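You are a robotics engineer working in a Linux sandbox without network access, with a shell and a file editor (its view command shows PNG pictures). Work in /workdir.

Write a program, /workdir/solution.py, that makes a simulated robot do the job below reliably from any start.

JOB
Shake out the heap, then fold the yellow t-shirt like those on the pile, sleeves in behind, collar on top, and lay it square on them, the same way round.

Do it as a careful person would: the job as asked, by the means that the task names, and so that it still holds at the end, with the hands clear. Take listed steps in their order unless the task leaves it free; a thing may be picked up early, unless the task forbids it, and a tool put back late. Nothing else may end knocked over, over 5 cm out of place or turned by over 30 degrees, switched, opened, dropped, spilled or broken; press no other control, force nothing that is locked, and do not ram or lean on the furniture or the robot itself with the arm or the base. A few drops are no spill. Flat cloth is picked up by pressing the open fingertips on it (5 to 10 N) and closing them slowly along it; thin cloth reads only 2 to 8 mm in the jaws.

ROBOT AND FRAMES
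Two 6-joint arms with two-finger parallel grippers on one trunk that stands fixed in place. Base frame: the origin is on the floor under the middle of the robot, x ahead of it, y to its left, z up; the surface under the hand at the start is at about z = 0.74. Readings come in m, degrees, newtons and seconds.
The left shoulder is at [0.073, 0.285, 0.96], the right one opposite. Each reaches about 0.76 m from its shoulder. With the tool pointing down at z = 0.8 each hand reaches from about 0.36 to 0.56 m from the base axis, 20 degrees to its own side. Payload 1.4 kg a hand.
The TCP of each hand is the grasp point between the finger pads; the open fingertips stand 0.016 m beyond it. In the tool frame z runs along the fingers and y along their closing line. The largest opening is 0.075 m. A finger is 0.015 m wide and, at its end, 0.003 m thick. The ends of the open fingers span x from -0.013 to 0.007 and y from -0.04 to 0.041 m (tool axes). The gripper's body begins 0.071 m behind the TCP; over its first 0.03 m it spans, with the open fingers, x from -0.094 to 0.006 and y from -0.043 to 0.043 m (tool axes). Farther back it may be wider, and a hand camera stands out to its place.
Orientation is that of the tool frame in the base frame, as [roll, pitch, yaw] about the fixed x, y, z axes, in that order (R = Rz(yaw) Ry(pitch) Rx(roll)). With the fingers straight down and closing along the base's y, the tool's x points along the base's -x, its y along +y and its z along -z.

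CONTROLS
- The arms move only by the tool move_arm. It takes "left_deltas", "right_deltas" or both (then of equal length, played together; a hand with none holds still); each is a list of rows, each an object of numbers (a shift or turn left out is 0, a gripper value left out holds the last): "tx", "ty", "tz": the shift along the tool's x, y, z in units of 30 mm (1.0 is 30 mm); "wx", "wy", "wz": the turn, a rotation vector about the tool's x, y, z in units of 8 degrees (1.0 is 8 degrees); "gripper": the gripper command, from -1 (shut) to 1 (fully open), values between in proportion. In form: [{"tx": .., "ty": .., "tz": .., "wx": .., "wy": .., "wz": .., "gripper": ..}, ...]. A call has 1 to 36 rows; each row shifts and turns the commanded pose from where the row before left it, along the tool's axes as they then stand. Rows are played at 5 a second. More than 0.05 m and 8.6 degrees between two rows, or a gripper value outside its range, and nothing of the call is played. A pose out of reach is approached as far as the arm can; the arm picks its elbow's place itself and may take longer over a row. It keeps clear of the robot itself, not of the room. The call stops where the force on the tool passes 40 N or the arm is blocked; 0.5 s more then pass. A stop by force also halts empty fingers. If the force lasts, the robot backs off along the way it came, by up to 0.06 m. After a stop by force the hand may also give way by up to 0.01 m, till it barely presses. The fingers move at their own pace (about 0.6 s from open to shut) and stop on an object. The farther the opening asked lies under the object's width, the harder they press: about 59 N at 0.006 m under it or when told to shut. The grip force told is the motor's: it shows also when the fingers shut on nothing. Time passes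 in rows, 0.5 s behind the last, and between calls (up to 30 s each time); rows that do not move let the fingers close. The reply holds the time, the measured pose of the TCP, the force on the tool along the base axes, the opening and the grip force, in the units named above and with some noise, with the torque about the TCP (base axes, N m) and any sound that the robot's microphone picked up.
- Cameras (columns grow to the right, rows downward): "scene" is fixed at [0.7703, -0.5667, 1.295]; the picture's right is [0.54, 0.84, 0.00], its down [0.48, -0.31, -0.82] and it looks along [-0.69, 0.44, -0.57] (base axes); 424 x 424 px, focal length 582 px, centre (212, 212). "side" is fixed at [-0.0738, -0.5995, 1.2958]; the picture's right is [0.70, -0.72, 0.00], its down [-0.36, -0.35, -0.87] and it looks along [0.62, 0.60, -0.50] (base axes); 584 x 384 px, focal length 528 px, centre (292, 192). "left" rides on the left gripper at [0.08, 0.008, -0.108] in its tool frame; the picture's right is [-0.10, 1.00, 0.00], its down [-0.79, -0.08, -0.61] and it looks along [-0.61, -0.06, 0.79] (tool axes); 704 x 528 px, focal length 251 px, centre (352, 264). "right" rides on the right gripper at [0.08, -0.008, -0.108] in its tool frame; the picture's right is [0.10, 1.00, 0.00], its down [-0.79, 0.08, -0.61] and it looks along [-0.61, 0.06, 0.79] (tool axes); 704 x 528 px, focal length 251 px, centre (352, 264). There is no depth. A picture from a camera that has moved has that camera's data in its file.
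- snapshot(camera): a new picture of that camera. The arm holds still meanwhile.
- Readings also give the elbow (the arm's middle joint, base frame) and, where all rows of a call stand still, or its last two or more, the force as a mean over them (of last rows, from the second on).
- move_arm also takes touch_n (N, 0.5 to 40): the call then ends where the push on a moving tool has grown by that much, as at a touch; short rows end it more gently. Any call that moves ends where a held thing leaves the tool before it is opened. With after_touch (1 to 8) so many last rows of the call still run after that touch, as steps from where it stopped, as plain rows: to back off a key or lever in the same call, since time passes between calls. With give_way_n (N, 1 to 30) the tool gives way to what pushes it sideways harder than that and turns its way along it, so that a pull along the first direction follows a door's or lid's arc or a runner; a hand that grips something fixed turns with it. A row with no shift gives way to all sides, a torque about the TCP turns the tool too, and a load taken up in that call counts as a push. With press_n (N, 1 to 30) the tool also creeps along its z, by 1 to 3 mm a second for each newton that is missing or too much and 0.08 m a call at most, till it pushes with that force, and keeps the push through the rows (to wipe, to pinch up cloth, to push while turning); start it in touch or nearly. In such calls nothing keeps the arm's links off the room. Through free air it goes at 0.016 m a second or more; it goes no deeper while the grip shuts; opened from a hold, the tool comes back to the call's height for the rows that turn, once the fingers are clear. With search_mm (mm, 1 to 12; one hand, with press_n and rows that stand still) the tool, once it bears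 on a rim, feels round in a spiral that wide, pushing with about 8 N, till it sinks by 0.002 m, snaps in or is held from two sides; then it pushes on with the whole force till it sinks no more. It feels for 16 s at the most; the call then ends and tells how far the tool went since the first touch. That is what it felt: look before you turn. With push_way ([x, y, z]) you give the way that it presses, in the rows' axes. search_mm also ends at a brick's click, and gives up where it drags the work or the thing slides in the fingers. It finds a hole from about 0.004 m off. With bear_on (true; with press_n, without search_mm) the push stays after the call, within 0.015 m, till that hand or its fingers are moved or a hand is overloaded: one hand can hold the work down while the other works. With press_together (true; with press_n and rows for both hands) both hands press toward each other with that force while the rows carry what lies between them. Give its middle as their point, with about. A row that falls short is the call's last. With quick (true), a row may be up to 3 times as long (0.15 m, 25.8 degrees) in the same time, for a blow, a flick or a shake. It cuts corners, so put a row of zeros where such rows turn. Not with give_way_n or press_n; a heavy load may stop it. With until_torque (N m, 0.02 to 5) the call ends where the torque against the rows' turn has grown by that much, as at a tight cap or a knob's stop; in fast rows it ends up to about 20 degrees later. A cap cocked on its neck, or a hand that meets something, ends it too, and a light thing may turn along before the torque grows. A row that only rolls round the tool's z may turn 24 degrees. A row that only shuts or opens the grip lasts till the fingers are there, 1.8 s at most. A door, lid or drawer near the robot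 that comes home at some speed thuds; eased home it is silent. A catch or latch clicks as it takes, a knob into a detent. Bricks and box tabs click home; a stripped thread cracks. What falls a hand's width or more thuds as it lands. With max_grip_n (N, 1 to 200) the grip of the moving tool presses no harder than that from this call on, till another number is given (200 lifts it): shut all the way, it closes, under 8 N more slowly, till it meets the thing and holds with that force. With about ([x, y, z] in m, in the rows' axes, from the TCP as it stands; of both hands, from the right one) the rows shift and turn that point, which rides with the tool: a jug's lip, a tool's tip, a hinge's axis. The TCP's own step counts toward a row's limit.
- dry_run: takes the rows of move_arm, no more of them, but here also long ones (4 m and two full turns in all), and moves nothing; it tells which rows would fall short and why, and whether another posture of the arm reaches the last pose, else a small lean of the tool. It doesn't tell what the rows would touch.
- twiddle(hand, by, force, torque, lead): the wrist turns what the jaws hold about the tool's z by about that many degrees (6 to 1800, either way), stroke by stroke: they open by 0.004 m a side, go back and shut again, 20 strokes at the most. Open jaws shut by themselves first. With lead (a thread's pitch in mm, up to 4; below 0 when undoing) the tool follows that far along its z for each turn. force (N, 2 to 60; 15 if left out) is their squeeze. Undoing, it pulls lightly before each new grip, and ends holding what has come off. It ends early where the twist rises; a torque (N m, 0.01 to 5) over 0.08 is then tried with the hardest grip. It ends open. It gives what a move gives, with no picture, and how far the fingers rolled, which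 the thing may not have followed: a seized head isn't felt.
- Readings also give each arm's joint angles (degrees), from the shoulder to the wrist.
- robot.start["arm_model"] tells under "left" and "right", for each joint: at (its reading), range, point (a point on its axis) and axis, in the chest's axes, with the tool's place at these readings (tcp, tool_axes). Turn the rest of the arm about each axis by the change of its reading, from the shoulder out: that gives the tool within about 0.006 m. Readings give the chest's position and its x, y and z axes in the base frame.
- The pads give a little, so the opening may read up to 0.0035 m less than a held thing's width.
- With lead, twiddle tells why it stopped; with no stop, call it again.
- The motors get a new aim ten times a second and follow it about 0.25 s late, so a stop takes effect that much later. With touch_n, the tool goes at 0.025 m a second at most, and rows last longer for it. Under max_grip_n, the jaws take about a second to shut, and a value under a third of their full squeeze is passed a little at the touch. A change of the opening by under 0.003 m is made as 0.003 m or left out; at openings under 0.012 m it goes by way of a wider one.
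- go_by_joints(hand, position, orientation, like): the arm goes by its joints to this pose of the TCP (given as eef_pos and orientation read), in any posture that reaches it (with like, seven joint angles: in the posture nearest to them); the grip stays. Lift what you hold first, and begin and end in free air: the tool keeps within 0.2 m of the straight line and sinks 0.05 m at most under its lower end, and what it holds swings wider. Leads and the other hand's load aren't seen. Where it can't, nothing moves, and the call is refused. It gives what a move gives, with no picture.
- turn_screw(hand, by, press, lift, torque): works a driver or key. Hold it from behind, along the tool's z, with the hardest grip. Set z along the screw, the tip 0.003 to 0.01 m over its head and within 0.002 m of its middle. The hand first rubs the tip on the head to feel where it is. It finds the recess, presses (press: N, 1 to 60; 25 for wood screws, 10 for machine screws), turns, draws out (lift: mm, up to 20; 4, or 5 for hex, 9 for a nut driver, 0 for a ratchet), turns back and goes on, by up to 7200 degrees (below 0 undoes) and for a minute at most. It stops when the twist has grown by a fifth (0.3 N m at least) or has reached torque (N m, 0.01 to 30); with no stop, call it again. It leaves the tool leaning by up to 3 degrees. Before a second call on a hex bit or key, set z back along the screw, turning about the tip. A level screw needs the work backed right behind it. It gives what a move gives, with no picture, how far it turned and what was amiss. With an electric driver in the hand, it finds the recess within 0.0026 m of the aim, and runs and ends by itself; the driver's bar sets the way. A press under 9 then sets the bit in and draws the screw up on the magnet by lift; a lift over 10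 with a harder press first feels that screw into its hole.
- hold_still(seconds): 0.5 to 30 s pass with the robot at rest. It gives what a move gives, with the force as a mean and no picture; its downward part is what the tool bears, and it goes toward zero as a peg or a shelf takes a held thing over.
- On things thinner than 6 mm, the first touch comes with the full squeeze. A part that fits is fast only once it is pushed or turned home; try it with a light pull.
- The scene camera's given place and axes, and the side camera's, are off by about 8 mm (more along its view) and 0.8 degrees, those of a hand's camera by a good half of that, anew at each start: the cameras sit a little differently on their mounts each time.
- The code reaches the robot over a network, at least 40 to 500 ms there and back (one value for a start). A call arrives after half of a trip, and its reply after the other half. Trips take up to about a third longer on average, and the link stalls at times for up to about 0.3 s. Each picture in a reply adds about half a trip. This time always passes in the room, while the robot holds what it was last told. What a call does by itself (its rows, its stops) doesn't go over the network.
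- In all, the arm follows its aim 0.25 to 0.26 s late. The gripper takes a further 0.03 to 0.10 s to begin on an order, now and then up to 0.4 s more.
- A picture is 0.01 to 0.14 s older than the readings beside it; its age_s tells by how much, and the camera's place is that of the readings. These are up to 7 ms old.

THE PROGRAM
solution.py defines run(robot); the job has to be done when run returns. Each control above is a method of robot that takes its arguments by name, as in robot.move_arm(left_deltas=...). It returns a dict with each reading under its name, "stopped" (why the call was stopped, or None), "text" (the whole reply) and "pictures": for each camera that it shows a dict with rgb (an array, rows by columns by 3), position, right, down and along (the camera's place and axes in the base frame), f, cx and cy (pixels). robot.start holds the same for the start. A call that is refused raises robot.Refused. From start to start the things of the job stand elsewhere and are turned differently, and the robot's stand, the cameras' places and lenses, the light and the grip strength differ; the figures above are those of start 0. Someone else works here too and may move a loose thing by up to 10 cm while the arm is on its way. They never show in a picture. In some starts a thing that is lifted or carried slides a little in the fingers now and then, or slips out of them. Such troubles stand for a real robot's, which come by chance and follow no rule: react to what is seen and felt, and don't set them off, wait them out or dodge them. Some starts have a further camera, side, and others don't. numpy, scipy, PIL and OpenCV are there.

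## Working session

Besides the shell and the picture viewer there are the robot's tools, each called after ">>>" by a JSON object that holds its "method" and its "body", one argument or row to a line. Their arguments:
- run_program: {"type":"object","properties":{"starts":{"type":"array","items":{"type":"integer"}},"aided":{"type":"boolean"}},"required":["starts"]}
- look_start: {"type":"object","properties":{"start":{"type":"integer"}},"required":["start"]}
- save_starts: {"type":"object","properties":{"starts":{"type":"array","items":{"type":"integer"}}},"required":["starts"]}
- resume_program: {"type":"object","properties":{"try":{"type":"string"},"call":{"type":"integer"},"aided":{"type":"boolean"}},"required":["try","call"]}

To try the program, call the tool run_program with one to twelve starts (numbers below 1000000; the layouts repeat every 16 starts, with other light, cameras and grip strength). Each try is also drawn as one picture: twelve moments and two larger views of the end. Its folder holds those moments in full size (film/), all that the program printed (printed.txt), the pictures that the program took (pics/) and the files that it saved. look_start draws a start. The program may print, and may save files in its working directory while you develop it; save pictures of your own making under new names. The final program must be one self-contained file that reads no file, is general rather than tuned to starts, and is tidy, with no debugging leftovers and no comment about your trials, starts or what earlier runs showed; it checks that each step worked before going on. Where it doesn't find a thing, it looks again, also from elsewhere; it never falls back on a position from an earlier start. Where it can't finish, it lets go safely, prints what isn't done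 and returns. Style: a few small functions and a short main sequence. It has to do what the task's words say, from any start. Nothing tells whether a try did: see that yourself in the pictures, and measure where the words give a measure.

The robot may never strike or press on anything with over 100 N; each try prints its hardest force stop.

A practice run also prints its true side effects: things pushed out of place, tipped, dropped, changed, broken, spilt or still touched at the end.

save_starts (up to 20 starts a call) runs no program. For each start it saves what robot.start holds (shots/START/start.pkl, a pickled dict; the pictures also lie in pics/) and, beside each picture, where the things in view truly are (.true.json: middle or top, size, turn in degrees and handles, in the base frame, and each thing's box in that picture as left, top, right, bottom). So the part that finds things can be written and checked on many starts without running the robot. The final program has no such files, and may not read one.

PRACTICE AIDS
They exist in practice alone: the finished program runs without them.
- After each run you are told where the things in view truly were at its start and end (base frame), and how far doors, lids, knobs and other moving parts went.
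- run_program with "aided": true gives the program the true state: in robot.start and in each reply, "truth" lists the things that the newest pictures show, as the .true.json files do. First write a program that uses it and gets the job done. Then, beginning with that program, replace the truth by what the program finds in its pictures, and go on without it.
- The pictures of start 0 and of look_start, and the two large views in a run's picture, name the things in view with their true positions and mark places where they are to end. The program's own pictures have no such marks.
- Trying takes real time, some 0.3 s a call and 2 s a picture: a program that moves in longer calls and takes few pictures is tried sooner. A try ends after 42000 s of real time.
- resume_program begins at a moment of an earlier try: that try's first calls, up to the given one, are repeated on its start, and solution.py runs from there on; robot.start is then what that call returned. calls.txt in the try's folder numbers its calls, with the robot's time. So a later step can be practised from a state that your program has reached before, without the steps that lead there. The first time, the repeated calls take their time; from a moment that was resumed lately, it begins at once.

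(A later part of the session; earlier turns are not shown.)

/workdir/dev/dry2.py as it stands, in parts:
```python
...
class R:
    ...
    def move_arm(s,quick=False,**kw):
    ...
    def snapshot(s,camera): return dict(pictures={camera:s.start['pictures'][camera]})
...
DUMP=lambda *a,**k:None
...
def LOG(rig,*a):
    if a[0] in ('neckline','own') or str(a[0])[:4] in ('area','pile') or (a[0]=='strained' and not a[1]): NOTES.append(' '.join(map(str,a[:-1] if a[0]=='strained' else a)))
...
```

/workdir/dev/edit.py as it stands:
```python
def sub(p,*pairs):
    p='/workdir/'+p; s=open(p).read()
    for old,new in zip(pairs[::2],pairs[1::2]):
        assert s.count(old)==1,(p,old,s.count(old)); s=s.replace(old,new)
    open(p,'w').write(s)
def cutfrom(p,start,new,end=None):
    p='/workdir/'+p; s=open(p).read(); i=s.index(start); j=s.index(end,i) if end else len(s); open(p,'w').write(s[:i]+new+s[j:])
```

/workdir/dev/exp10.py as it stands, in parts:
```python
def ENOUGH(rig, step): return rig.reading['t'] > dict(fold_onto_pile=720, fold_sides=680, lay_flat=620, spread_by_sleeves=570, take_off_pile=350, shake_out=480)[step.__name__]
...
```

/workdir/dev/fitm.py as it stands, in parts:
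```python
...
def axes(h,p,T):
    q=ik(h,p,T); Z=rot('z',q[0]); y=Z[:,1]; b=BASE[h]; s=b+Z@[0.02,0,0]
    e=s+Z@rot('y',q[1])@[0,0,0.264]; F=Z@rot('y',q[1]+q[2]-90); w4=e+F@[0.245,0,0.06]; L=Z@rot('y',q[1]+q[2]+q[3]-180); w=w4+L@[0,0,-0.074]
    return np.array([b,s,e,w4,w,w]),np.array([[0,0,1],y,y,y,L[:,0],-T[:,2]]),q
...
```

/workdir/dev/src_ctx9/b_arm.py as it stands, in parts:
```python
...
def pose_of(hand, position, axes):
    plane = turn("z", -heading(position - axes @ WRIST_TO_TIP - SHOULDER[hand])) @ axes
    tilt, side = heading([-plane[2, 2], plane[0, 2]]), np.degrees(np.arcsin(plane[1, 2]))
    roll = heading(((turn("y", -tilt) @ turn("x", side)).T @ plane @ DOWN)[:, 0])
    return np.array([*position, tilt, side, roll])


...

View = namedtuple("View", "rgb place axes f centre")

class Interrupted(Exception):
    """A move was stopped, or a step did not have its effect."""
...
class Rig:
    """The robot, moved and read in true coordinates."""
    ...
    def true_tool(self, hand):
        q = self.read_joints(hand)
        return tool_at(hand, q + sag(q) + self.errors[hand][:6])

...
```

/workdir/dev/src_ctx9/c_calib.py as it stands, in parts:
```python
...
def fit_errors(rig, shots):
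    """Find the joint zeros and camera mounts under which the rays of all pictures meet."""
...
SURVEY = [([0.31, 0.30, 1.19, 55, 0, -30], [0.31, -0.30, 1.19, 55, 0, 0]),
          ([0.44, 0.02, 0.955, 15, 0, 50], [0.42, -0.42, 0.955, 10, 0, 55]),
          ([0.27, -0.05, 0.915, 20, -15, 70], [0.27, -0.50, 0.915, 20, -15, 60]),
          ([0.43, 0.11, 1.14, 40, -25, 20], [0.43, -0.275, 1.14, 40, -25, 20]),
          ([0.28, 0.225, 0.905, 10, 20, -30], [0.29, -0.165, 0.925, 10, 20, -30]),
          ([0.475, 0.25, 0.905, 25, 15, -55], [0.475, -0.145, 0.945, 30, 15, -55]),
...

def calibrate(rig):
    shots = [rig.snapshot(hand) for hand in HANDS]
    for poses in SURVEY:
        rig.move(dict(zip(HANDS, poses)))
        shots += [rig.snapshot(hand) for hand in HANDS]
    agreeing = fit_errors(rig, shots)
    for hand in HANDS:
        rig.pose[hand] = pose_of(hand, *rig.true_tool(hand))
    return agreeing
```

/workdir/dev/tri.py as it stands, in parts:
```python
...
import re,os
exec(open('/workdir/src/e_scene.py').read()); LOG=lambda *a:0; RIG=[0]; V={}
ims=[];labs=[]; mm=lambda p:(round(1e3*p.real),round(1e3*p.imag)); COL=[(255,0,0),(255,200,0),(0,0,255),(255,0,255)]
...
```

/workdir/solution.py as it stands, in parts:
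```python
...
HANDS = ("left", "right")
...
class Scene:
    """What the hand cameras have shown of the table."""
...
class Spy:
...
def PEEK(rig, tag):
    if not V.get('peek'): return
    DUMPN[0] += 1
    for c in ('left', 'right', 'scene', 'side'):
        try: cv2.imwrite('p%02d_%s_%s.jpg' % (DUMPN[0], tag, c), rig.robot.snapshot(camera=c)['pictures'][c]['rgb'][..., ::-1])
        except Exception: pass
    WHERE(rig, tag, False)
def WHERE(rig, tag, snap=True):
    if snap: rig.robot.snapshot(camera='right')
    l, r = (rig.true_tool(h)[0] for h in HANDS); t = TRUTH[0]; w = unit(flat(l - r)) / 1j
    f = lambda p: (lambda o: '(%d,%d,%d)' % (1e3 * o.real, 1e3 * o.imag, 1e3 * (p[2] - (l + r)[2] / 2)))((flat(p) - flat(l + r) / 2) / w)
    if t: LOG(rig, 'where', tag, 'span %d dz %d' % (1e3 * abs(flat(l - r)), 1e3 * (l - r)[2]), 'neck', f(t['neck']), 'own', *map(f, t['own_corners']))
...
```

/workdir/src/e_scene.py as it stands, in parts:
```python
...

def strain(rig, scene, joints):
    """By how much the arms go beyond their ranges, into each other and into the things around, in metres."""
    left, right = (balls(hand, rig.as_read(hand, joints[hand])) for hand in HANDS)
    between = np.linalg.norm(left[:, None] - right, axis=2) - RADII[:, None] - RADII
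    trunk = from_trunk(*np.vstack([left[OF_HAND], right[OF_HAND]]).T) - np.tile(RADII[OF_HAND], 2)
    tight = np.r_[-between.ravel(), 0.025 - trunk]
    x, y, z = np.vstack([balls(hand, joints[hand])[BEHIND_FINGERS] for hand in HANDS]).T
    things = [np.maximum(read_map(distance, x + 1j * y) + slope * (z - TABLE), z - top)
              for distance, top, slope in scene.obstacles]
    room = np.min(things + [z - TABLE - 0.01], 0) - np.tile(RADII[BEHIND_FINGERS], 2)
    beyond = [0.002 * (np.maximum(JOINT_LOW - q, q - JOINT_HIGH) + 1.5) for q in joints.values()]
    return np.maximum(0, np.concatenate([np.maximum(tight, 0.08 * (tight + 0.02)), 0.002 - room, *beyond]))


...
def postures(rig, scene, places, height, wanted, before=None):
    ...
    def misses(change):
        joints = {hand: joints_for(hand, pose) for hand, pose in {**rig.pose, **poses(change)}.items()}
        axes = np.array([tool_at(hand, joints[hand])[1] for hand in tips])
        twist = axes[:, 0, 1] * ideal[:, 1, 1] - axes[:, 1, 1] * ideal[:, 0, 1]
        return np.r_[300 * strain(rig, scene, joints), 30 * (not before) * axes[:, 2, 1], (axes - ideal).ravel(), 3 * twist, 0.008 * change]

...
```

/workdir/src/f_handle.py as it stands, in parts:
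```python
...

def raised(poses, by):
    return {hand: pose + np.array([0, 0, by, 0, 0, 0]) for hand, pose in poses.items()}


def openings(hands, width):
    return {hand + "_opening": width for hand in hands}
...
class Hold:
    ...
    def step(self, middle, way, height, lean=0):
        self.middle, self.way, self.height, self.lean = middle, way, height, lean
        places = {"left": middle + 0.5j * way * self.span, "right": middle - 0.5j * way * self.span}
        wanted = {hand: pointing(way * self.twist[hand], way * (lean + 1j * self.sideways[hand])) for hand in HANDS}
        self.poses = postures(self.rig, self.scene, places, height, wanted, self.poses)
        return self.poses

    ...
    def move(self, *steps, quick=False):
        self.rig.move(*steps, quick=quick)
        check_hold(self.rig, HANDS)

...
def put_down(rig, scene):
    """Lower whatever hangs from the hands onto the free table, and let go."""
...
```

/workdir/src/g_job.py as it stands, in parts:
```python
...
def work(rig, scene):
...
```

```bash
cd /workdir && cat src/g_*.py; cat dev/dbg.py dev/exp10.py
```

```text
# ---------------------------------------------------------------- the steps of the job

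def corner(mask, score, inset):
    """A place just inside the cloth's edge where the score is highest."""
    points = MAP[mask]
    if len(points) < 50:
        raise Interrupted("the cloth is not in sight")
    tip = points[score(points).argmax()]
    return tip + inset * unit(points[abs(points - tip) < 0.04].mean() - tip + 1e-9)


def trailing_end(rig, scene, hand, inset=0):
    view = rig.see(hand)
    if inset: DUMP(rig, 'tip', [view])
    rgb, seen = table_map(view)
    return corner(largest_patch(yellow(rgb) & seen), lambda points: points.imag - 3 * scene.awkward(hand, points), inset)


def take_trailing_end(rig, scene, hand):
    """Pinch the left end of the cloth."""
    above = {hand: rig.pose[hand], **openings([hand], WIDE_OPEN)}
    for inset in (0.018, 0.026, 0.035):
        try:
            return pinch(rig, scene, {hand: trailing_end(rig, scene, hand, inset)}, opening=inset + 0.016)
        except Empty:
            LOG(rig, 'again')
            let_go(rig, scene, [hand])
            rig.move(above)
    raise Empty


def hang_and_trail(rig, scene, y):
    """Shake the shirt from the right hand and draw it down to the right, so that its lowest point trails; return how long it hung."""
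    rig.move(raised({"right": rig.pose["right"]}, 0.04), {"right": [0.37, y - 0.15, max(1.05, rig.pose["right"][2]), 25, 0, 0], "speed": 0.35},
             {"right": [0.35, y - 0.1, 1.385, 82, 0, 0], "speed": 0.4}, quick=True)
    shake(rig, ["right"])
    rig.move({"right": [0.36, y, TABLE + 0.52, 60, 0, 0]},
             {"right": [0.34, y - 0.33, TABLE + 0.2, 30, 0, 0], "left": [0.27, y + 0.04, 0.985, 5, 0, 30], "left_opening": WIDE_OPEN})
    return 0.53 + trailing_end(rig, scene, "left").imag - y


def change_ends(rig, scene, y):
    """Let the right hand put down its end of the trailing cloth and take the other, which lies at this y."""
    rig.move({"right": [0.3, rig.pose["right"][1] - 0.1, TABLE + 0.08, 10, 0, 0], "left": PARKED["left"]})
    let_go(rig, scene, ["right"])
    rig.move({"right": [0.26, y - 0.08, 0.985, 5, 0, 0], "right_opening": WIDE_OPEN, "speed": 0.35}, quick=True)
    take_trailing_end(rig, scene, "right")


def shake_out(rig, scene, failed, sleeve):
    """Hang the shirt from a corner and take its lowest point, until the hands hold opposite corners; then spread it."""
    place = scene.best_place([0.25j, -0.25j, 0.3 - 0.17j, 0.3 + 0.17j], 10,
                             {"left": [0.22j, -0.03 + 0.18j, 0.28 + 0.12j], "right": -0.01 - 0.22j}, 0.32 + 0.22j)
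    y = place.origin.imag + 0.17
    thin = 1 - cv2.blur(np.float32(scene.shirt), (41, 41))
    rig.move({"left": PARKED["left"]})
    first = corner(scene.shirt, lambda points: read_map(thin, points) - 4 * abs(points - (sleeve or points)) - 20 * scene.awkward("right", points)
                   + 3 * failed * (points / towards(120 * failed)).real, 0.018)
    pinch(rig, scene, {"right": first}, opening=0.035)
    long_enough = 0.467
    for tries_left in range(5, -1, -1):
        length = hang_and_trail(rig, scene, y)
        LOG(rig, 'length', round(length, 3))
        if tries_left and length < long_enough:
            change_ends(rig, scene, y + length - 0.53)
            long_enough = 0.467
            continue
        take_trailing_end(rig, scene, "left")
        hold = Hold(rig, scene)
        hold.span = 0.38
        hold.move(*way_up(rig, scene, {"left": rig.pose["left"]}, (0.05, 0.1)), hold.step(place.at(0.16), place.way, TABLE + 0.46))
        hold.stretch(0.6)
        if hold.span > 0.48 or not tries_left:
            break
        rig.move({"right": [0.37, y - 0.15, 1.25, 50, 0, 0]}, {"left_opening": WIDE_OPEN, "rows": 1}, {"left": PARKED["left"]})
        long_enough += 0.04
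    shake(rig, HANDS)
    hold.lay(place, (0.32, 0.39), (0.015, 0.08, 0.2), (0, 0.012, 0.1))


def spread_by_sleeves(rig, scene, failed, left, right):
    """Take the left sleeve's end and the other shoulder, and lay the shirt out with its hem toward the robot."""
    place = scene.best_place([0.115j, -0.195j, 0.33 - 0.25j, 0.33 + 0.23j], 5,
                             {"left": [-0.04 + 0.115j, 0.145j, 0.26 + 0.24j], "right": [-0.04 - 0.195j, 0.3 - 0.25j]}, 0.28 + 0.19j)
    hold = take(rig, scene, left, right, opening=0.036 + 0.005 * failed)
    hold.lift(place.at(0.13), place.way, TABLE + 0.52)
    hold.stretch(0.6)
    shake(rig, HANDS)
    hold.lay(place, (-0.02, 0.41), (0, 0.35, 0.2), (0.26, 0.09, 0.2), (0.28, 0.035, 0.1))


def handiest(scene, hand, places):
    """The first of these places that is easy to pinch, else the least awkward."""
    return places[np.maximum(scene.awkward(hand, np.array(places)) + 0.002 * np.arange(len(places)), 0.015).argmin()]


def hem_corner(scene, hand, hem):
    """A place on the hem, half a pinch or more in from its corner on this hand's side."""
    side = 1j if hand == "left" else -1j
    end, outward = hem.at(HEM_END.real + side * HEM_END.imag), hem.way * unit(side - 1)
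    tip = corner(scene.seen_by[hand], lambda points: (points / outward).real - 15 * abs(points - end) ** 2, 0)
    return handiest(scene, hand, [scene.edge_from(hand, scene.on_cloth(tip + hem.way * (0.02 - side * along)), -hem.way)
                                  + 0.01 * hem.way for along in np.arange(0.016, 0.05, 0.008)])


def lay_flat(rig, scene, failed, left, right, way):
    """Take both corners of the hem and lay the shirt out with its collar away from the robot."""
    shape = [-0.01 + 0.155j, -0.01 - 0.155j, 0.2 - 0.17j, 0.28 - 0.23j, 0.39 - 0.15j, 0.425 - 0.08j, 0.425 + 0.08j, 0.28 + 0.17j]
    place = scene.best_place(shape, 0, {"left": [0.01 + 0.145j, 0.015 + 0.09j], "right": [0.01 - 0.145j, 0.38 + 0.09j]}, 0.41 + 0.15j)
    hold = take(rig, scene, left + (0.005 - 0.015j) * failed * way, right + 0.005 * failed * way, closing=1j * way, opening=0.045, inward=0.015)
    hold.lift(place.at(0.18), place.way, TABLE + 0.55)
    hold.stretch(0.35, 0.015)
    shake(rig, HANDS)
    PEEK(rig, 'hemhang')
    hold.lay(place, (0.42, 0.44), (0.39, 0.37, 0.2), (0.04, 0.03, 0.2), (0, 0.012, 0.1))


def fold_sides(rig, scene, failed, shirt):
    """Lift the shirt by its left fold line and drape it right and back left, so that both sides go under."""
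    left, right = (scene.edge_from("left", shirt.at(-0.32), side * shirt.way) for side in (1j, -1j))
    hem = scene.edge_from("left", left + (right - left) / 4, -shirt.way) + (np.arange(0.02, 0.08, 0.002) + 0.02 * failed) * shirt.way
    hem = hem[scene.awkward("left", hem).argmin()]
    shoulder = scene.edge_from("right", shirt.at(-0.12 + 1j * 0.083), shirt.way) - (0.012 + 0.005 * failed) * shirt.way
    place = scene.best_place([-0.03 + 0.09j, -0.03 - 0.09j, 0.4 - 0.09j, 0.4 + 0.09j], -10,
                             {"left": [0.09j, 0.18 + 0.09j], "right": [0.36 + 0.09j, 0.18 - 0.09j]}, -0.1j)
    hold = take(rig, scene, hem, shoulder, closing=1j * shirt.way, turning=place.way / shirt.way, opening=0.045)
    hold.lift(place.at(0.18 + 0.066j), 1j * place.way, TABLE + 0.37)
    hold.stretch(hold.span + 0.035, 0.012)

    def over(across, height, lean=0, speed=0.15):
        near, far = place.at(0.18 + np.array([-0.5, 0.5]) * hold.span + 1j * across)
        return hold.steps((near + far) / 2, 1j * unit(far - near), TABLE + height, lean, speed)

    half = np.array([0.076, 0.077])
    PEEK(rig, 'sidehang')
    hold.move(*over(0.15 - half, 0.15 + 2 * half, 0, 0.08), *over(-0.02 - half, 2 * half))
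    hold.move(*over(0.02 - half, 2 * half - 0.005, 0, 0.1), *over(half - 0.03, 0.04, -30), *over(half, 0.012, -35, 0.06))
    let_go(rig, scene, HANDS)


def fold_onto_pile(rig, scene, failed, strip):
    """Lift the strip by its middle and lay it on the pile doubled, the collar's half on top."""
    pile, opening = scene.pile, 0.073
    left, right = (scene.edge_from(hand, strip.at(-HALF_LENGTH), side * strip.way) for hand, side in zip(HANDS, (1j, -1j)))
    middle, aside = (left + right) / 2, 1j * strip.way * (max(abs(left - right) / 2 - 0.03, 0.053) + 0.005 * failed)
    hold = take(rig, scene, middle + aside, middle - aside, closing=strip.way, turning=pile.way / strip.way, opening=opening, lean=32, thickness=0.0058)
    hold.span += 0.004
    hold.lean_in(6)
    length = HALF_LENGTH + 0.022 - opening / 2
    hold.lift(hold.middle, hold.way, PILE_TOP + length + 0.04)
    hold.move(*hold.steps(pile.at(0.015), pile.way, PILE_TOP + length + 0.03, 0, 0.15))
    rig.wait(1.0)
    WHERE(rig, 'halfhang')
    hold.move(*hold.steps(pile.at(0.015), pile.way, PILE_TOP + length + 0.005, 0, 0.06),
              *hold.steps(pile.at(0.031 - length), pile.way, PILE_TOP + 0.04, 15, 0.13),
              *hold.steps(pile.at(0.011 - length), pile.way, PILE_TOP + 0.018, 15, 0.06))
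    let_go(rig, scene, HANDS)


def take_off_pile(rig, scene, failed, cloth):
    """Lift a badly laid shirt off the pile by its thickest part, to begin anew."""
    pinch(rig, scene, {"left": MAP.flat[distance_to(cloth).argmin()]}, height=PILE_TOP + 0.012 - 0.003 * failed)
    rig.move(raised({"left": rig.pose["left"]}, 0.15))
    put_down(rig, scene)


# ---------------------------------------------------------------- choosing the next step

def on_pile(scene):
    """The map of the shirt if it lies on the pile, else None."""
    cloth = largest_patch(yellow(scene.at_height(PILE_TOP + 0.012)))
    if area(cloth & (scene.to_pile > 0.07)) < 0.003 < area(cloth):
        return cloth


def neat(scene, cloth, leeway):
    """Whether the shirt has the pile's edges and size, with nothing sticking out and the collar's front in the middle."""
    edge = scene.pile.own(outline(cloth)[0]) + HALF_LENGTH / 2
    beyond = np.array([[edge.real.max(), edge.imag.max()], [-edge.real.min(), -edge.imag.min()]]) - PILE_SIZE / 2
    body = cv2.morphologyEx(np.uint8(cloth), cv2.MORPH_OPEN, disc(0.04)) > 0
    uncovered = pink(scene.at_height(PILE_TOP - 0.007)) & (scene.to_pile < 0.15)
    darkness, centre = neckline(scene.at_height(PILE_TOP + 0.025), scene.pile)
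    worst = max(abs(beyond).max(), abs(beyond.sum(0)).max(), abs(scene.pile.own(centre).imag), stray(outline(cloth), scene.pile, FOLDED) - 0.006)
    LOG(RIG[0], 'pile stray %.3f uncovered %.4f neck %.3f out %.3f' % (worst, area(uncovered), darkness, distance_to(body)[cloth].max()), np.round(scene.pile.own(centre), 3), beyond.ravel())
    return worst < leeway and distance_to(body)[cloth].max() < 0.015 and area(uncovered) < 0.002 and darkness > 0.037


def sleeve_grips(scene, top):
    """The handiest places at the end of the left sleeve and on the other shoulder."""
    lines = np.linspace(SLEEVE_END, CUFF_END, 6) - 0.005 - 0.016j, np.linspace(SHOULDER_END, NECK, 6)[:4].conj() - 0.017
    return [handiest(scene, hand, [scene.on_cloth(place) for place in top.at(line)]) for hand, line in zip(HANDS, lines)]


def handy(scene, grips):
    return all(scene.awkward(hand, place) < 0.05 for hand, place in zip(HANDS, grips))


def possible_steps(scene, done):
    """The steps that suit the way the shirt lies after those done since its shaking, the one nearest to the end first."""
    edge, spread = outline(scene.shirt), area(scene.shirt) > 0.105
    strip, whole, hem = (match(edge, pattern, (-54, 55)) for pattern in (STRIP, FLAT, HEM))
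    top, other_top = match(edge, LEFT_TOP, (-80, 40)), match(edge, RIGHT_TOP, (10, 100))
    LOG(RIG[0], 'area %.3f' % area(scene.shirt), *('%s %.2f %d' % (n, f.share, np.angle(f.way, deg=True)) for n, f in dict(whole=whole, near=hem, far=strip, top=top).items()), 'stray %.3f' % stray(edge, strip, STRIP))
    if stray(edge, strip, STRIP) < 0.03:
        yield fold_onto_pile, strip._replace(origin=scene.edge_from("right", strip.at(-0.1), strip.way) + 0.011 * strip.way)
    collar = spread and (scene.collar(whole) or scene.collar(hem)) or top.share > max(0.62, other_top.share - 0.12) and scene.collar(top)
    if collar and spread:
        off, tried = hem.own(collar), done.count(lay_flat) > 1
        LOG(RIG[0], 'own', np.round(off, 3))
        if abs(off.real) < (0.025 if tried else 0.012) and abs(off.imag) < 0.05 and min(whole.share, hem.share) > (0.65 if tried else 0.75):
            yield fold_sides, Fit(collar, unit(collar - hem.at(HEM_END.real)), 1)
    grips = [hem_corner(scene, hand, hem) for hand in HANDS]
    if (spread and collar or spread_by_sleeves in done[-2:] and area(scene.shirt) > 0.076) and hem.share > 0.6 and handy(scene, grips):
        yield lay_flat, *grips, hem.way
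    if collar and top.share > 0.62 and fold_sides not in done and spread_by_sleeves not in done[-1:] and handy(scene, sleeve_grips(scene, top)):
        yield spread_by_sleeves, *sleeve_grips(scene, top)
    yield shake_out, max(whole, top, other_top, key=lambda fit: fit.share).at(SLEEVE_END.conjugate() if collar else SLEEVE_END)


def next_step(scene, done, failed=()):
    """The next step with its arguments, or None once the shirt lies square on the pile."""
    cloth = on_pile(scene)
    if cloth is not None:
        return None if neat(scene, cloth, 0.016 + 0.003 * min(done.count(fold_onto_pile), 3)) else (take_off_pile, cloth)
    since = list(itertools.takewhile(lambda step: step is not shake_out, done[::-1]))[::-1]
    if not done or take_off_pile in since:
        return shake_out, None
    return next(step for step in possible_steps(scene, since) if step[0] is shake_out or max(since.count(step[0]), failed.count(step[0])) < 3)


def work(rig, scene):
    done, failed = [], []
    while len(done) < 40 and len(failed) < 9:
        step = [None]
        try:
            if failed:
                put_down(rig, scene)
            scene.look(rig)
            DUMP(rig, 'after_%s' % ('%s!' % (failed[-1] and NAMES[failed[-1].__name__]) if failed else done and NAMES[done[-1].__name__] or None), scene.views)
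            step = next_step(scene, done, failed)
            if step is None:
                return True
            if ENOUGH(rig, step[0]): break
            step[0](rig, scene, failed.count(step[0]) % 3, *step[1:])
            done, failed = done + [step[0]], []
        except Interrupted as reason:
            LOG(rig, 'INTERRUPTED', repr(reason))
            failed.append(step[0])
    return False


# ================= dev only
import pickle, time, traceback, os
LOGF = open('log.txt', 'w', buffering=1); T0 = time.time(); DUMPN = [0]; TRUTH = [None]; RIG = [None]; CALLF = open('calls.pkl', 'wb')
np.set_printoptions(precision=3, suppress=True, linewidth=170)
def LOG(rig, *a): print(('%6.1f %5.0f ' % (rig.reading['t'], time.time() - T0) + ' '.join(map(str, a))).replace('np.float64', ''), file=LOGF)
def tshirt(r):
    for t in r.get('truth') or []:
        if t['name'].startswith('yellow'): return t
class Spy:
    def __init__(s, robot): s.r = robot; s.n = 0
    def __getattr__(s, k):
        v = getattr(s.r, k)
        if k in ('start', 'Refused'): return v
        def f(**kw):
            out = v(**kw); s.n += 1; TRUTH[0] = tshirt(out) or TRUTH[0]
            if k != 'snapshot':
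                pickle.dump((s.n, k, kw, {a: b for a, b in out.items() if a != 'pictures'}, dict(RIG[0].command), dict(RIG[0].pose)), CALLF); CALLF.flush()
            return out
        return f
def DUMP(rig, tag, views=(), fixed=False):
    DUMPN[0] += 1; name = 'd%02d_%s' % (DUMPN[0], tag); ims = []
    if fixed:
        for c in ('scene', 'side'):
            try: s = rig.robot.snapshot(camera=c); cv2.imwrite(name + '_' + c + '.jpg', s['pictures'][c]['rgb'][..., ::-1])
            except Exception: pass
    t = TRUTH[0]
    if views: pickle.dump(dict(views=[(cv2.imencode('.png', v.rgb)[1],) + tuple(v[1:]) for v in views], truth=t, errors=rig.errors, mount=rig.mount, pose=rig.pose), open(name + '.pkl', 'wb'))
    LOG(rig, name, 'call', rig.robot.n, *(('open', t['lies_open'], 'own', t['own_corners'], 'neck', t['neck'], 'top', t['top_z']) if t else ()))
V = {}
import glob, re
def calls_of(d):
    fh = open(d + '/calls.pkl', 'rb'); L = []
    try:
        while 1: L.append(pickle.load(fh))
    except Exception: return L
def load_dump(f):
    d = pickle.load(open(f, 'rb')); d['views'] = [View(cv2.imdecode(v[0], 1), *v[1:]) for v in d['views']]; return d
def resumed(rig):
    """Rebuild rig and scene at the moment that was resumed."""
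    st = rig.robot.start; here = os.path.basename(os.getcwd()); k = re.search(r'start(\d+)', here).group(1)
    for d in sorted(glob.glob('/workdir/runs/*_start' + k + '*')):
        if d.endswith(here) or not os.path.exists(d + '/calls.pkl'): continue
        c = [c for c in calls_of(d) if len(c) > 5 and abs(c[3]['t'] - st['t']) < 0.15 and np.abs(np.subtract(c[3]['left_eef_pos'] + c[3]['right_eef_pos'], list(st['left_eef_pos']) + list(st['right_eef_pos']))).max() < 0.002]
        if c: break
    else: raise RuntimeError('no such moment %s %s' % (st['t'], here))
    c = c[0]; rig.command, rig.pose = c[4], c[5]; scene = Scene(); fresh = False
    rig.opening = {h: (c[2][h + '_deltas'][-1]['gripper'] + 1) * .0375 for h in HANDS}
    if os.path.exists(d + '/scene0.pkl'): scene, rig.errors, rig.mount = (lambda s, e, m: ((scene.__dict__.update(s), scene)[1], e, m))(*pickle.load(open(d + '/scene0.pkl', 'rb')))
    for line in open(d + '/log.txt'):
        m = re.search(r'(d\d+_after\S*) call (\d+)', line)
        if m and int(m.group(2)) <= c[0] + 1:
            D = load_dump(d + '/' + m.group(1) + '.pkl'); rig.errors, rig.mount = D['errors'], D['mount']; scene.find(D['views']); scene.map_free_room(); fresh = int(m.group(2)) == c[0] + 1; TRUTH[0] = D['truth']
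    pickle.dump((dict(bare=scene.bare, pile=scene.pile and tuple(scene.pile)), rig.errors, rig.mount), open('scene0.pkl', 'wb'))
    if type(scene.pile) is tuple: scene.pile = Fit(*scene.pile)
    LOG(rig, 'resumed', d, c[0], fresh)
    if not fresh: scene.look(rig)
    return scene
def variant(table):
    n = int(os.path.basename(os.getcwd())[:3]); V.update(table.get(n, {})); return n
NAMES = dict(shake_out='shake', spread_by_sleeves='sleeves', lay_flat='flat', fold_sides='sides', fold_onto_pile='pile', take_off_pile='off')
def PEEK(rig, tag):
    if not V.get('peek'): return
    DUMPN[0] += 1
    for c in ('left', 'right', 'scene', 'side'):
        try: cv2.imwrite('p%02d_%s_%s.jpg' % (DUMPN[0], tag, c), rig.robot.snapshot(camera=c)['pictures'][c]['rgb'][..., ::-1])
        except Exception: pass
    WHERE(rig, tag, False)
def WHERE(rig, tag, snap=True):
    if snap: rig.robot.snapshot(camera='right')
    l, r = (rig.true_tool(h)[0] for h in HANDS); t = TRUTH[0]; w = unit(flat(l - r)) / 1j
    f = lambda p: (lambda o: '(%d,%d,%d)' % (1e3 * o.real, 1e3 * o.imag, 1e3 * (p[2] - (l + r)[2] / 2)))((flat(p) - flat(l + r) / 2) / w)
    if t: LOG(rig, 'where', tag, 'span %d dz %d' % (1e3 * abs(flat(l - r)), 1e3 * (l - r)[2]), 'neck', f(t['neck']), 'own', *map(f, t['own_corners']))
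def TRYHANG(rig, hold):
    h0, s0, sw = hold.height, hold.span, dict(hold.sideways)
    def go(tag, dz=0, ds=0, l=0, r=0):
        hold.span = s0 + ds; hold.sideways = dict(left=sw['left'] - l, right=sw['right'] + r)
        hold.move({**hold.step(hold.middle, hold.way, h0 + np.array([dz, -dz]) / 2), 'rows': 3}, {'rows': 2}); WHERE(rig, tag)
    go('dz+15', dz=.015); go('back'); go('l+10', l=10); go('r+10', r=10); go('span-20', ds=-.02); go('back'); hold.height = h0
def ENOUGH(rig, step): return rig.reading['t'] > dict(fold_onto_pile=720, fold_sides=680, lay_flat=620, spread_by_sleeves=570, take_off_pile=350, shake_out=480)[step.__name__]
def run(robot):
    rig = RIG[0] = Rig(Spy(robot))
    try:
        LOG(rig, 'cal', calibrate(rig)); print(work(rig, Scene()))
    except Exception as e:
        LOG(rig, traceback.format_exc()); print(repr(e)[:150])
```

```bash
cd /workdir && cat dev/dry2.py && cat dev/edit.py && cat dev/flow.sh
```

```text
"""dry2.py DUMPS [-s also shake_out] [-n only choose]: the chosen step on a kinematic stand-in (no cloth) in saved scenes; report strain along all rows."""
import pickle,sys,os,glob,time,numpy as np
from scipy.spatial.transform import Rotation as Rot
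FILES=[os.path.abspath(a) for a in sys.argv[1:] if a[0]!='-']; os.makedirs('/tmp/dry',exist_ok=True); os.chdir('/tmp/dry')
exec(compile(open('/workdir/solution.py').read(),'solution.py','exec'))
def load(f):
    d=pickle.load(open(f,'rb')); return [View(cv2.imdecode(v[0],1),*v[1:]) for v in d['views']]
class R:
    class Refused(Exception): pass
    def __init__(s,st): s.start=st; s.r=dict(st); s.n=0; s.worst=(0,); s.rows=[]; s.gap=(999,); s.leans=[]
    def move_arm(s,quick=False,**kw):
        r=dict(s.r); s.n+=1
        for i in range(len(kw['left_deltas'])):
            J={}
            for h in HANDS:
                w=kw[h+'_deltas'][i]; p=np.array(r[h+'_eef_pos']); A=Rot.from_euler('xyz',r[h+'_orientation'],degrees=True).as_matrix()
                t=np.array([w['tx'],w['ty'],w['tz']])*.03; o=np.array([w['wx'],w['wy'],w['wz']])*8; k=3 if quick else 1
                assert np.linalg.norm(t)<=.05*k and np.linalg.norm(o)<=8.6*k
                p=p+A@t; A=A@Rot.from_rotvec(o,degrees=True).as_matrix(); P=pose_of(h,p+A@TCP_TO_TIP,A); J[h]=joints_for(h,P); s.rows.append((h,P))
                r[h+'_eef_pos']=list(p); r[h+'_orientation']=list(Rot.from_matrix(A).as_euler('xyz',degrees=True)); r[h+'_gripper_width']=max(.003,(w['gripper']+1)*.0375)
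            e=strain(rig,scene,J); e[272:286]*=min(p[2] for _,p in s.rows[-2:])>.735; j=int(e.argmax())
            D=np.linalg.norm(balls('left',J['left'])[:,None]-balls('right',J['right']),axis=2)-RADII[:,None]-RADII; s.gap=min(s.gap,(int(1e3*D.min()),'%d-%d'%divmod(int(D.argmin()),16),s.n))
            if e[j]>s.worst[0]: s.worst=(round(float(e[j]),3),('arm%d-%d'%divmod(j,16) if j<256 else 'trunk%d-%d'%divmod(j-256,8) if j<272 else 'room%d-%d'%divmod(j-272,7) if j<286 else 'joint%d'%(j-286)),'call',s.n,s.rows[-2][1].round(2).tolist(),s.rows[-1][1].round(2).tolist())
        span=np.linalg.norm(np.subtract(r['left_eef_pos'],r['right_eef_pos'])); r['right_wrist_force']=[0,10.*(span>(.385 if abs(r["left_eef_pos"][1]-r["right_eef_pos"][1])<.25 else .46)),0]
        P=dict(s.rows[-2:]); w=unit(flat(P['left'])-flat(P['right']))/1j; ax=axes_at(P)
        if r['left_gripper_width']<.01: s.leans.append(' '.join('%s(%d,%d,%d)'%(h[0],k*np.degrees(np.arcsin((flat(ax[h][:,2])/w).imag)),np.degrees(np.arcsin((flat(ax[h][:,2])/w).real)),(np.angle(flat(ax[h][:,1])/w,deg=1)+90)%180-90) for h,k in zip(HANDS,(-1,1))))
        r['text']=''; r['t']+=.2*len(kw['left_deltas'])+.7; s.r=r; return r
    def hold_still(s,seconds): return s.r
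    def snapshot(s,camera): return dict(pictures={camera:s.start['pictures'][camera]})
V.update(eval(os.environ.get('V','{}')))
DUMP=lambda *a,**k:None
places=[]; _bp=Scene.best_place
def best_place(*a):
    p=_bp(*a); places.append(p); c=(p.at(np.array(a[1]))-MAP_CORNER)/CELL; cv2.polylines(IM[-1],[np.int32(np.c_[c.imag,c.real])],True,{10:(255,0,0),5:(0,0,255)}.get(a[2],(0,150,0)),2); return p
Scene.best_place=best_place

IM=[];LABS=[]; NOTES=[]
TE=[0]
def trailing_end(rig,scene,hand,inset=0):
    TE[0]+=not inset
    return flat(rig.pose['right'])+(.08+.08j if hand=='right' else .2j if TE[0]%6==1 else .31j)
_pinch=pinch
def pinch(rig,scene,pl,*a,**k):
    for h,p in pl.items():
        c=(p-MAP_CORNER)/CELL
        if robot.n<3: cv2.circle(IM[-1],(int(c.imag),int(c.real)),4,(255,0,0) if h=='left' else (0,0,255),-1)
    return _pinch(rig,scene,pl,*a,**k)
def LOG(rig,*a):
    if a[0] in ('neckline','own') or str(a[0])[:4] in ('area','pile') or (a[0]=='strained' and not a[1]): NOTES.append(' '.join(map(str,a[:-1] if a[0]=='strained' else a)))
for f in FILES:
    robot=R(pickle.load(open('/workdir/shots/0/start.pkl','rb'))); rig=RIG[0]=Rig(robot); scene=Scene(); IM.append(None)
    k=re.search(r'start(\d+)',f).group(1)
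    for g in [sorted(glob.glob('/workdir/runs/*_start%s/d01_after_None.pkl'%k))[-1],f]: scene.find(load(g)); scene.map_free_room()
    scene.find=lambda v:True; scene.map_free_room=lambda:None; scene.look(rig); robot.worst=(0,); robot.gap=(999,); robot.leans=[]; robot.n=0; NOTES.clear(); IM[-1]=mosaic(scene.maps)[...,::-1].copy(); e=''; n=len(places)
    if '-m' in sys.argv: IM[-1][scene.to_things<0]//=2; IM[-1][~scene.bare,0]=255; IM[-1][abs(scene.to_pile)<.003]=0
    INV={b:globals()[a] for a,b in NAMES.items()}; last=[shake_out]+[INV[n] for g in sorted(glob.glob(os.path.dirname(f)+'/d*_after_*.pkl')) for n in [g[:-4].split('after_')[1]] if g<=f and n in INV]; TE[0]=0
    step=next_step(scene,last); name=step and NAMES[step[0].__name__]
    try: step and (name!='shake' or '-s' in sys.argv) and '-n' not in sys.argv and step[0](rig,scene,0,*step[1:])
    except Interrupted as x: e=repr(x)
    LABS.append(f.split('start')[-1][:6]+' '+str(name))
    if name=='shake' and step[1]: c=(step[1]-MAP_CORNER)/CELL; cv2.circle(IM[-1],(int(c.imag),int(c.real)),7,(0,0,0),2)
    pass; print(f[14:17],LABS[-1],*(NOTES if '-l' not in sys.argv else [robot.gap]+[robot.leans[i]+' |' for i in (0,-2,-1) if robot.leans]),'cost %.3f'%places[-1].share**.5 if len(places)>n else '',robot.worst if robot.worst[0]>(.0125 if 'trunk' in str(robot.worst) else .006) else '',e)
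sys.path.insert(0,'/workdir/dev'); from mont import mont
mont([i[60:370,80:500][::-1,::-1].copy() for i in IM],'/workdir/dev/m1.png',7,275,LABS)
def sub(p,*pairs):
    p='/workdir/'+p; s=open(p).read()
    for old,new in zip(pairs[::2],pairs[1::2]):
        assert s.count(old)==1,(p,old,s.count(old)); s=s.replace(old,new)
    open(p,'w').write(s)
def cutfrom(p,start,new,end=None):
    p='/workdir/'+p; s=open(p).read(); i=s.index(start); j=s.index(end,i) if end else len(s); open(p,'w').write(s[:i]+new+s[j:])
#!/bin/bash
cd /workdir; for d in runs/$1_*; do echo -n "${d:14} "; grep -E "_after_|INTERR|again|pile stray|Error" $d/log.txt | sed -E 's/.*d([0-9]+)_after_(\S+) .*/\1\2/; s/.*INTERRUPTED (Interrupted)?(.{0,90}).*/[\2]/; s/.*pile stray (\S+).*/(\1)/; s/.*again/+/' | tr '\n' ' '; tail -1 $d/log.txt | cut -c1-13; done
```

```bash
cd /workdir && python3 - <<'E'
exec(open('dev/edit.py').read())
sub('src/e_scene.py',
 'def strain(rig, scene, joints):','def strain(rig, scene, joints, margin=0.025):',
 'tight = np.r_[-between.ravel(), 0.025 - trunk]','tight = np.r_[-between.ravel(), margin - trunk]',
 'return np.r_[300 * strain(rig, scene, joints), 30 * (not before) * axes[:, 2, 1], (axes - ideal).ravel(), 3 * twist, 0.008 * change]',
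 'return np.r_[300 * strain(rig, scene, joints, 0.025 if before else 0.033), 30 * (not before) * axes[:, 2, 1],\n                     (axes - ideal).ravel(), 3 * twist, 0.008 * change]')
E
./mk.sh exp10; time python3 dev/dry2.py runs/040_start{31,34,37}*/d*after_flat.pkl runs/043_start50*/d06*
```

```text
040 31/d07 sides area 0.132 whole 0.79 -1 near 0.95 -2 far 0.51 -2 top 0.68 -11 stray 0.192 neckline [0.046 0.059 0.078] own (-0.005+0.002j) cost 0.007  
040 34/d06 flat area 0.121 whole 0.78 1 near 0.74 4 far 0.45 1 top 0.70 -5 stray 0.184 neckline [0.069 0.052 0.066] own (-0.009-0.028j) cost 0.014  
040 37/d06 sides area 0.127 whole 0.79 -3 near 0.86 -1 far 0.49 -3 top 0.78 -9 stray 0.201 neckline [0.056 0.061 0.05 ] own (0.003-0.035j) cost 0.017  
043 50/d06 flat area 0.120 whole 0.77 0 near 0.81 4 far 0.45 2 top 0.68 -5 stray 0.175 neckline [0.07  0.058 0.069] own (-0.013-0.029j) cost 0.015  
real	0m13.824s
user	0m13.788s
sys	0m0.160s
```

```bash
cd /workdir && time python3 dev/dry2.py -s runs/04[03]_start*/d*after_{flat,sleeves,sides}.pkl | sed -E 's/area.*stray [0-9.]+//; s/neckline \[[^]]*\]//g' | awk '{print}' | cut -c1-200
```

```text
040 28/d12 flat    strained False [0.212-0.115j 0.198-0.331j] 0.732 270 2.4 cost 0.034  
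040 29/d16 flat    cost 0.049  
040 30/d06 sides   own (0.005-0.015j) cost 0.001  
040 31/d07 sides   own (-0.005+0.002j) cost 0.007  
040 32/d06 sides   own (-0.006-0.015j) cost 0.002  
040 33/d12 flat   own (-0.023-0.037j) strained False [0.214+0.052j 0.211-0.21j ] 0.732 262 6.5 cost 0.042  Interrupted('out of reach')
040 33/d15 sides   own (-0.02+0.007j) cost 0.025  
040 34/d06 flat   own (-0.009-0.028j) cost 0.014  
040 35/d06 sides   own (0.001-0.009j) cost 0.001  
040 36/d09 sleeves    own (0.005+0.02j) cost 0.006  
040 37/d06 sides   own (0.003-0.035j) cost 0.017  
040 38/d06 sides   own (0.001+0.009j) cost 0.001  
040 38/d14 sides   own (-0-0.006j) cost 0.001  
043 41/d15 shake     cost 0.005  
043 43/d06 sides   own (-0.003-0.002j) cost 0.003  
043 43/d16 shake   cost 0.011  
043 44/d10 flat     own (-0.028-0.055j) cost 0.036  
043 45/d06 flat    own (-0.032-0.036j) cost 0.039  
043 46/d10 sides   own (0.003-0.022j) cost 0.002  
043 47/d06 flat   own (-0.036-0.003j) cost 0.041  
043 47/d14 flat   own (-0.019+0.038j) cost 0.027  
043 48/d05 shake   cost 0.014  
043 49/d11 shake   cost 0.004  
043 50/d06 flat   own (-0.013-0.029j) cost 0.015  
043 50/d15 shake  cost 0.041  
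043 51/d05 flat   own (-0.041+0.01j) strained False [0.2-0.09j  0.2-0.358j] 0.732 270 2.8 cost 0.001  
043 51/d07 sides   own (0.003-0.008j) cost 0.001  
040 28/d11 flat   cost 0.054  
040 29/d05 flat   own (-0.071-0.03j) cost 0.053  
040 29/d15 flat   cost 0.042  
040 30/d05 flat  cost 0.006  
040 31/d06 flat  cost 0.055  
040 32/d05 flat   cost 0.003  
040 33/d11 flat  cost 0.049  
040 33/d13 flat   own (-0.074-0.02j) cost 0.053  
040 34/d05 flat   cost 0.017  
040 34/d13 shake  cost 0.046  
040 35/d05 flat     own (-0.075-0.031j) cost 0.001  
040 35/d13 shake   cost 0.015  
040 36/d05 shake  cost 0.027  
040 37/d05 flat   cost 0.042  
040 38/d05 flat  cost 0.001  
040 38/d13 flat   cost 0.001  
043 40/d05 flat    cost 0.040  
043 41/d11 flat   own (-0.022-0.062j) cost 0.030  
043 42/d05 flat  cost 0.002  
043 42/d12 shake  cost 0.014  
043 43/d05 flat  cost 0.001  
043 44/d09 flat   own (-0.057-0.028j) cost 0.024  
043 44/d15 flat     cost 0.020  
043 45/d05 flat  cost 0.038  
043 46/d05 flat   strained False [0.336-0.181j 0.435-0.428j] 0.732 298 1.5 cost 0.007  
043 46/d09 flat  cost 0.007  
043 47/d05 flat   own (-0.089-0.052j) cost 0.024  
043 47/d13 flat   own (-0.054+0.028j) cost 0.044  
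043 48/d06 shake  cost 0.014  
043 48/d13 shake  cost 0.014  
043 50/d05 flat  cost 0.015  
043 51/d06 flat   own (-0.038+0.01j) cost 0.002  
040 30/d07 pile    
040 31/d08 pile    
040 32/d07 pile    
040 35/d07 pile    
040 36/d10 pile    
040 37/d07 pile    
040 38/d07 pile    
040 38/d15 pile    
043 43/d07 pile    
043 46/d11 pile  strained False [0.443-0.198j 0.421-0.302j] 0.732 277 2.9  (0.007, 'room0-5', 'call', 7, [0.45, -0.2, 0.75, 31.47, -36.78, -45.87], [0.42, -0.3, 0.74, 1.8, 31.97, 87.38]) 
043 47/d15 shake  cost 0.022  
043 50/d07 pile    
043 51/d08 pile    
real	4m5.610s
user	4m4.437s
sys	0m1.298s
```

```bash
cd /workdir && grep -h " cal " runs/0{11,25,40,43}_*/log.txt | awk '{print $4}' | sort -n | tr '\n' ' '; echo; dev/flow.sh 040; dev/flow.sh 043
```

```text
0 1 2 3 4 5 6 7 8 9 10 11 1122 1153 1153 1156 1169 1217 1310 1326 1330 1395 1419 1422 1428 1509 1560 1573 1573 1593 1648 1656 1657 1683 1714 1722 1730 1732 1758 1796 1832 1835 1854 1996 1996 2002 2089 2101 
28 01None 04shake 07shake 10shake 11sleeves 12flat  419.6  3595 
29 01None 04shake 05sleeves 08shake 11shake 14shake 15sleeves 16flat  513.2  4103 
30 01None 04shake 05sleeves 06flat 07sides 08pile (0.026) 09off [('out of reach')] 11shake!  399.6  3483 
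31 01None [Empty()] 02shake! 05shake 06sleeves 07flat 08sides 09pile (0.028) 10off 13shake  441.8  3414 
32 01None 04shake 05sleeves 06flat 07sides 08pile (0.030)  335.9  3031 
33 01None 04shake 07shake 10shake 11sleeves 12flat 13sleeves [('stopped in row 5 (left hand): the arm was blocked (arm near the other arm); the commande] 14flat! 15flat  488.4  3658 
34 01None 04shake 05sleeves 06flat 09shake 12shake 13sleeves  434.9  3724 
35 01None 04shake 05sleeves 06flat 07sides 08pile (0.020) 09off 12shake 13sleeves  499.5  4040 
36 01None 04shake 05sleeves 08shake 09flat 10sides 11pile (0.021)  399.7  3312 
37 01None 04shake 05sleeves 06flat 07sides 08pile (0.025) 09off 12shake  420.2  3656 
38 01None 04shake 05sleeves 06flat 07sides 08pile (0.025) 09off 12shake 13sleeves 14flat 15sides 16pile (0.037)  602.4  4527 
39 01None 04shake 07shake 10shake 13shake  398.6  3475 
40 01None 04shake 05sleeves 08shake 11shake 14shake 17shake  545.0  7712 
41 01None 04shake 07shake 10shake 11sleeves 14shake 15flat  497.5  6480 
42 01None 04shake 05sleeves 08shake 11shake 12sleeves 15shake  541.9  7638 
43 01None 04shake 05sleeves 06flat 07sides 08pile (0.021) 09off 12shake 15shake 16flat  609.3  7951 
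44 01None [('stopped in row 8 (right hand): the held thing left the tool; the commanded pose is now t] 02shake! 05shake 08shake 09sleeves 10flat 13shake [Empty()] 14sleeves! 15sleeves  528.5  7091 
45 01None 04shake 05sleeves 06flat 09shake 12shake 15shake  526.9  7354 
46 01None 04shake 05sleeves 08shake 09sleeves 10flat 11sides 12pile (0.018)  526.1  6894 
47 01None 04shake 05sleeves 06flat [('stopped in row 4 (left hand): the held thing left the tool; the commanded pose is now th] 07sleeves! [('stopped in row 7 (left hand): the held thing left the tool; the commanded pose is now th] 08sleeves! [Empty()] 09sleeves! 12shake 13sleeves 14flat 15sides  606.9  7230 
48 01None 04shake 05flat 06sleeves 09shake 12shake 13sleeves  508.3  7019 
49 01None 04shake 07shake 10shake 11flat 14shake  537.1  7049 
50 01None 04shake 05sleeves 06flat 07sides 08pile (0.031) 09off [('out of reach')] 11shake! 14shake 15flat  587.3  7726 
51 01None 04shake 05flat 06sleeves 07flat 08sides 09pile (0.021)  371.3  4679 
```

```bash
cd /workdir && python3 - <<'E'
exec(open('dev/edit.py').read())
cutfrom('src/c_calib.py','def calibrate(rig):','''def calibrate(rig):
    """Take pictures from many places and fit the errors to them, anew from higher up if too few landmarks agree."""
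    for higher in (0, 0.02, 0.04):
        shots = [rig.snapshot(hand) for hand in HANDS]
        for poses in SURVEY:
            rig.move(raised(dict(zip(HANDS, poses)), higher))
            shots += [rig.snapshot(hand) for hand in HANDS]
        agreeing = fit_errors(rig, shots)
        LOG(rig, 'cal', agreeing)
        rig.pose = {hand: pose_of(hand, *rig.true_tool(hand)) for hand in HANDS}
        if agreeing > 400:
            return
    raise Interrupted("the pictures of the hand cameras do not agree")
''')
sub('src/f_handle.py','''def raised(poses, by):
    return {hand: pose + np.array([0, 0, by, 0, 0, 0]) for hand, pose in poses.items()}


''','')
sub('src/b_arm.py','''View = namedtuple(''','''def raised(poses, by):
    return {hand: pose + np.array([0, 0, by, 0, 0, 0]) for hand, pose in poses.items()}


View = namedtuple(''')
sub('src/g_job.py','''def work(rig, scene):
''','''def work(rig, scene):
    """Look, do the step that suits what is seen, and look again; return whether the shirt ends square on the pile."""
''','''            if step is None:
                return True
''','''            if step is None or step[0] is take_off_pile and done.count(fold_onto_pile) >= 4:
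                return step is None
''')
open('src/h_main.py','w').write('''

def run(robot):
    rig, scene = Rig(robot), Scene()
    try:
        calibrate(rig)
        if work(rig, scene):
            return
        put_down(rig, scene)
    except (Interrupted, robot.Refused) as reason:
        print("Stopped:", reason)
        robot.move_arm(**{hand + "_deltas": [{"gripper": 1.0}] for hand in HANDS})
    print("Not done: the yellow t-shirt does not lie neatly folded on the pile.")
''')
open('dev/exp10.py','w').write('''def ENOUGH(rig, step): return rig.reading['t'] > dict(fold_onto_pile=800, fold_sides=740, lay_flat=680, spread_by_sleeves=630, take_off_pile=430, shake_out=520)[step.__name__]
def run(robot):
    rig = RIG[0] = Rig(Spy(robot))
    try:
        calibrate(rig); print(work(rig, Scene()))
    except Exception as e:
        LOG(rig, traceback.format_exc()); print(repr(e)[:150])
''')
open('final.py','w').write('''"""Build the tidy solution.py from src (dev hooks stripped)."""
import glob,re,sys
s=''.join(open(f).read() for f in sorted(glob.glob('/workdir/src/[a-h]_*.py')))
s=''.join(l for l in s.splitlines(True) if not re.search(r'\\b(LOG|DUMP|PEEK|WHERE|ENOUGH)\\(',l))
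s=s.replace('Refused as refusal:','Refused:').replace('except Interrupted as reason:','except Interrupted:')
compile(s,'solution.py','exec')
open(sys.argv[1] if len(sys.argv)>1 else '/workdir/solution.py','w').write(s)
''')
E
python3 final.py /tmp/final.py; wc /tmp/final.py; python3 -m pyflakes /tmp/final.py 2>&1 | head; ./mk.sh exp10; python3 dev/dry2.py -s runs/043_start{40,41}*/d01*
```

```text
 1102  6887 55919 /tmp/final.py
python3.13: No module named pyflakes
043 40/d01 shake area 0.023 whole 0.25 -38 near 0.40 -44 far 0.23 -46 top 0.41 -54 stray 0.291 cost 0.019  
043 41/d01 shake area 0.027 whole 0.30 -55 near 0.39 -34 far 0.22 7 top 0.43 -39 stray 0.227 cost 0.006  
```

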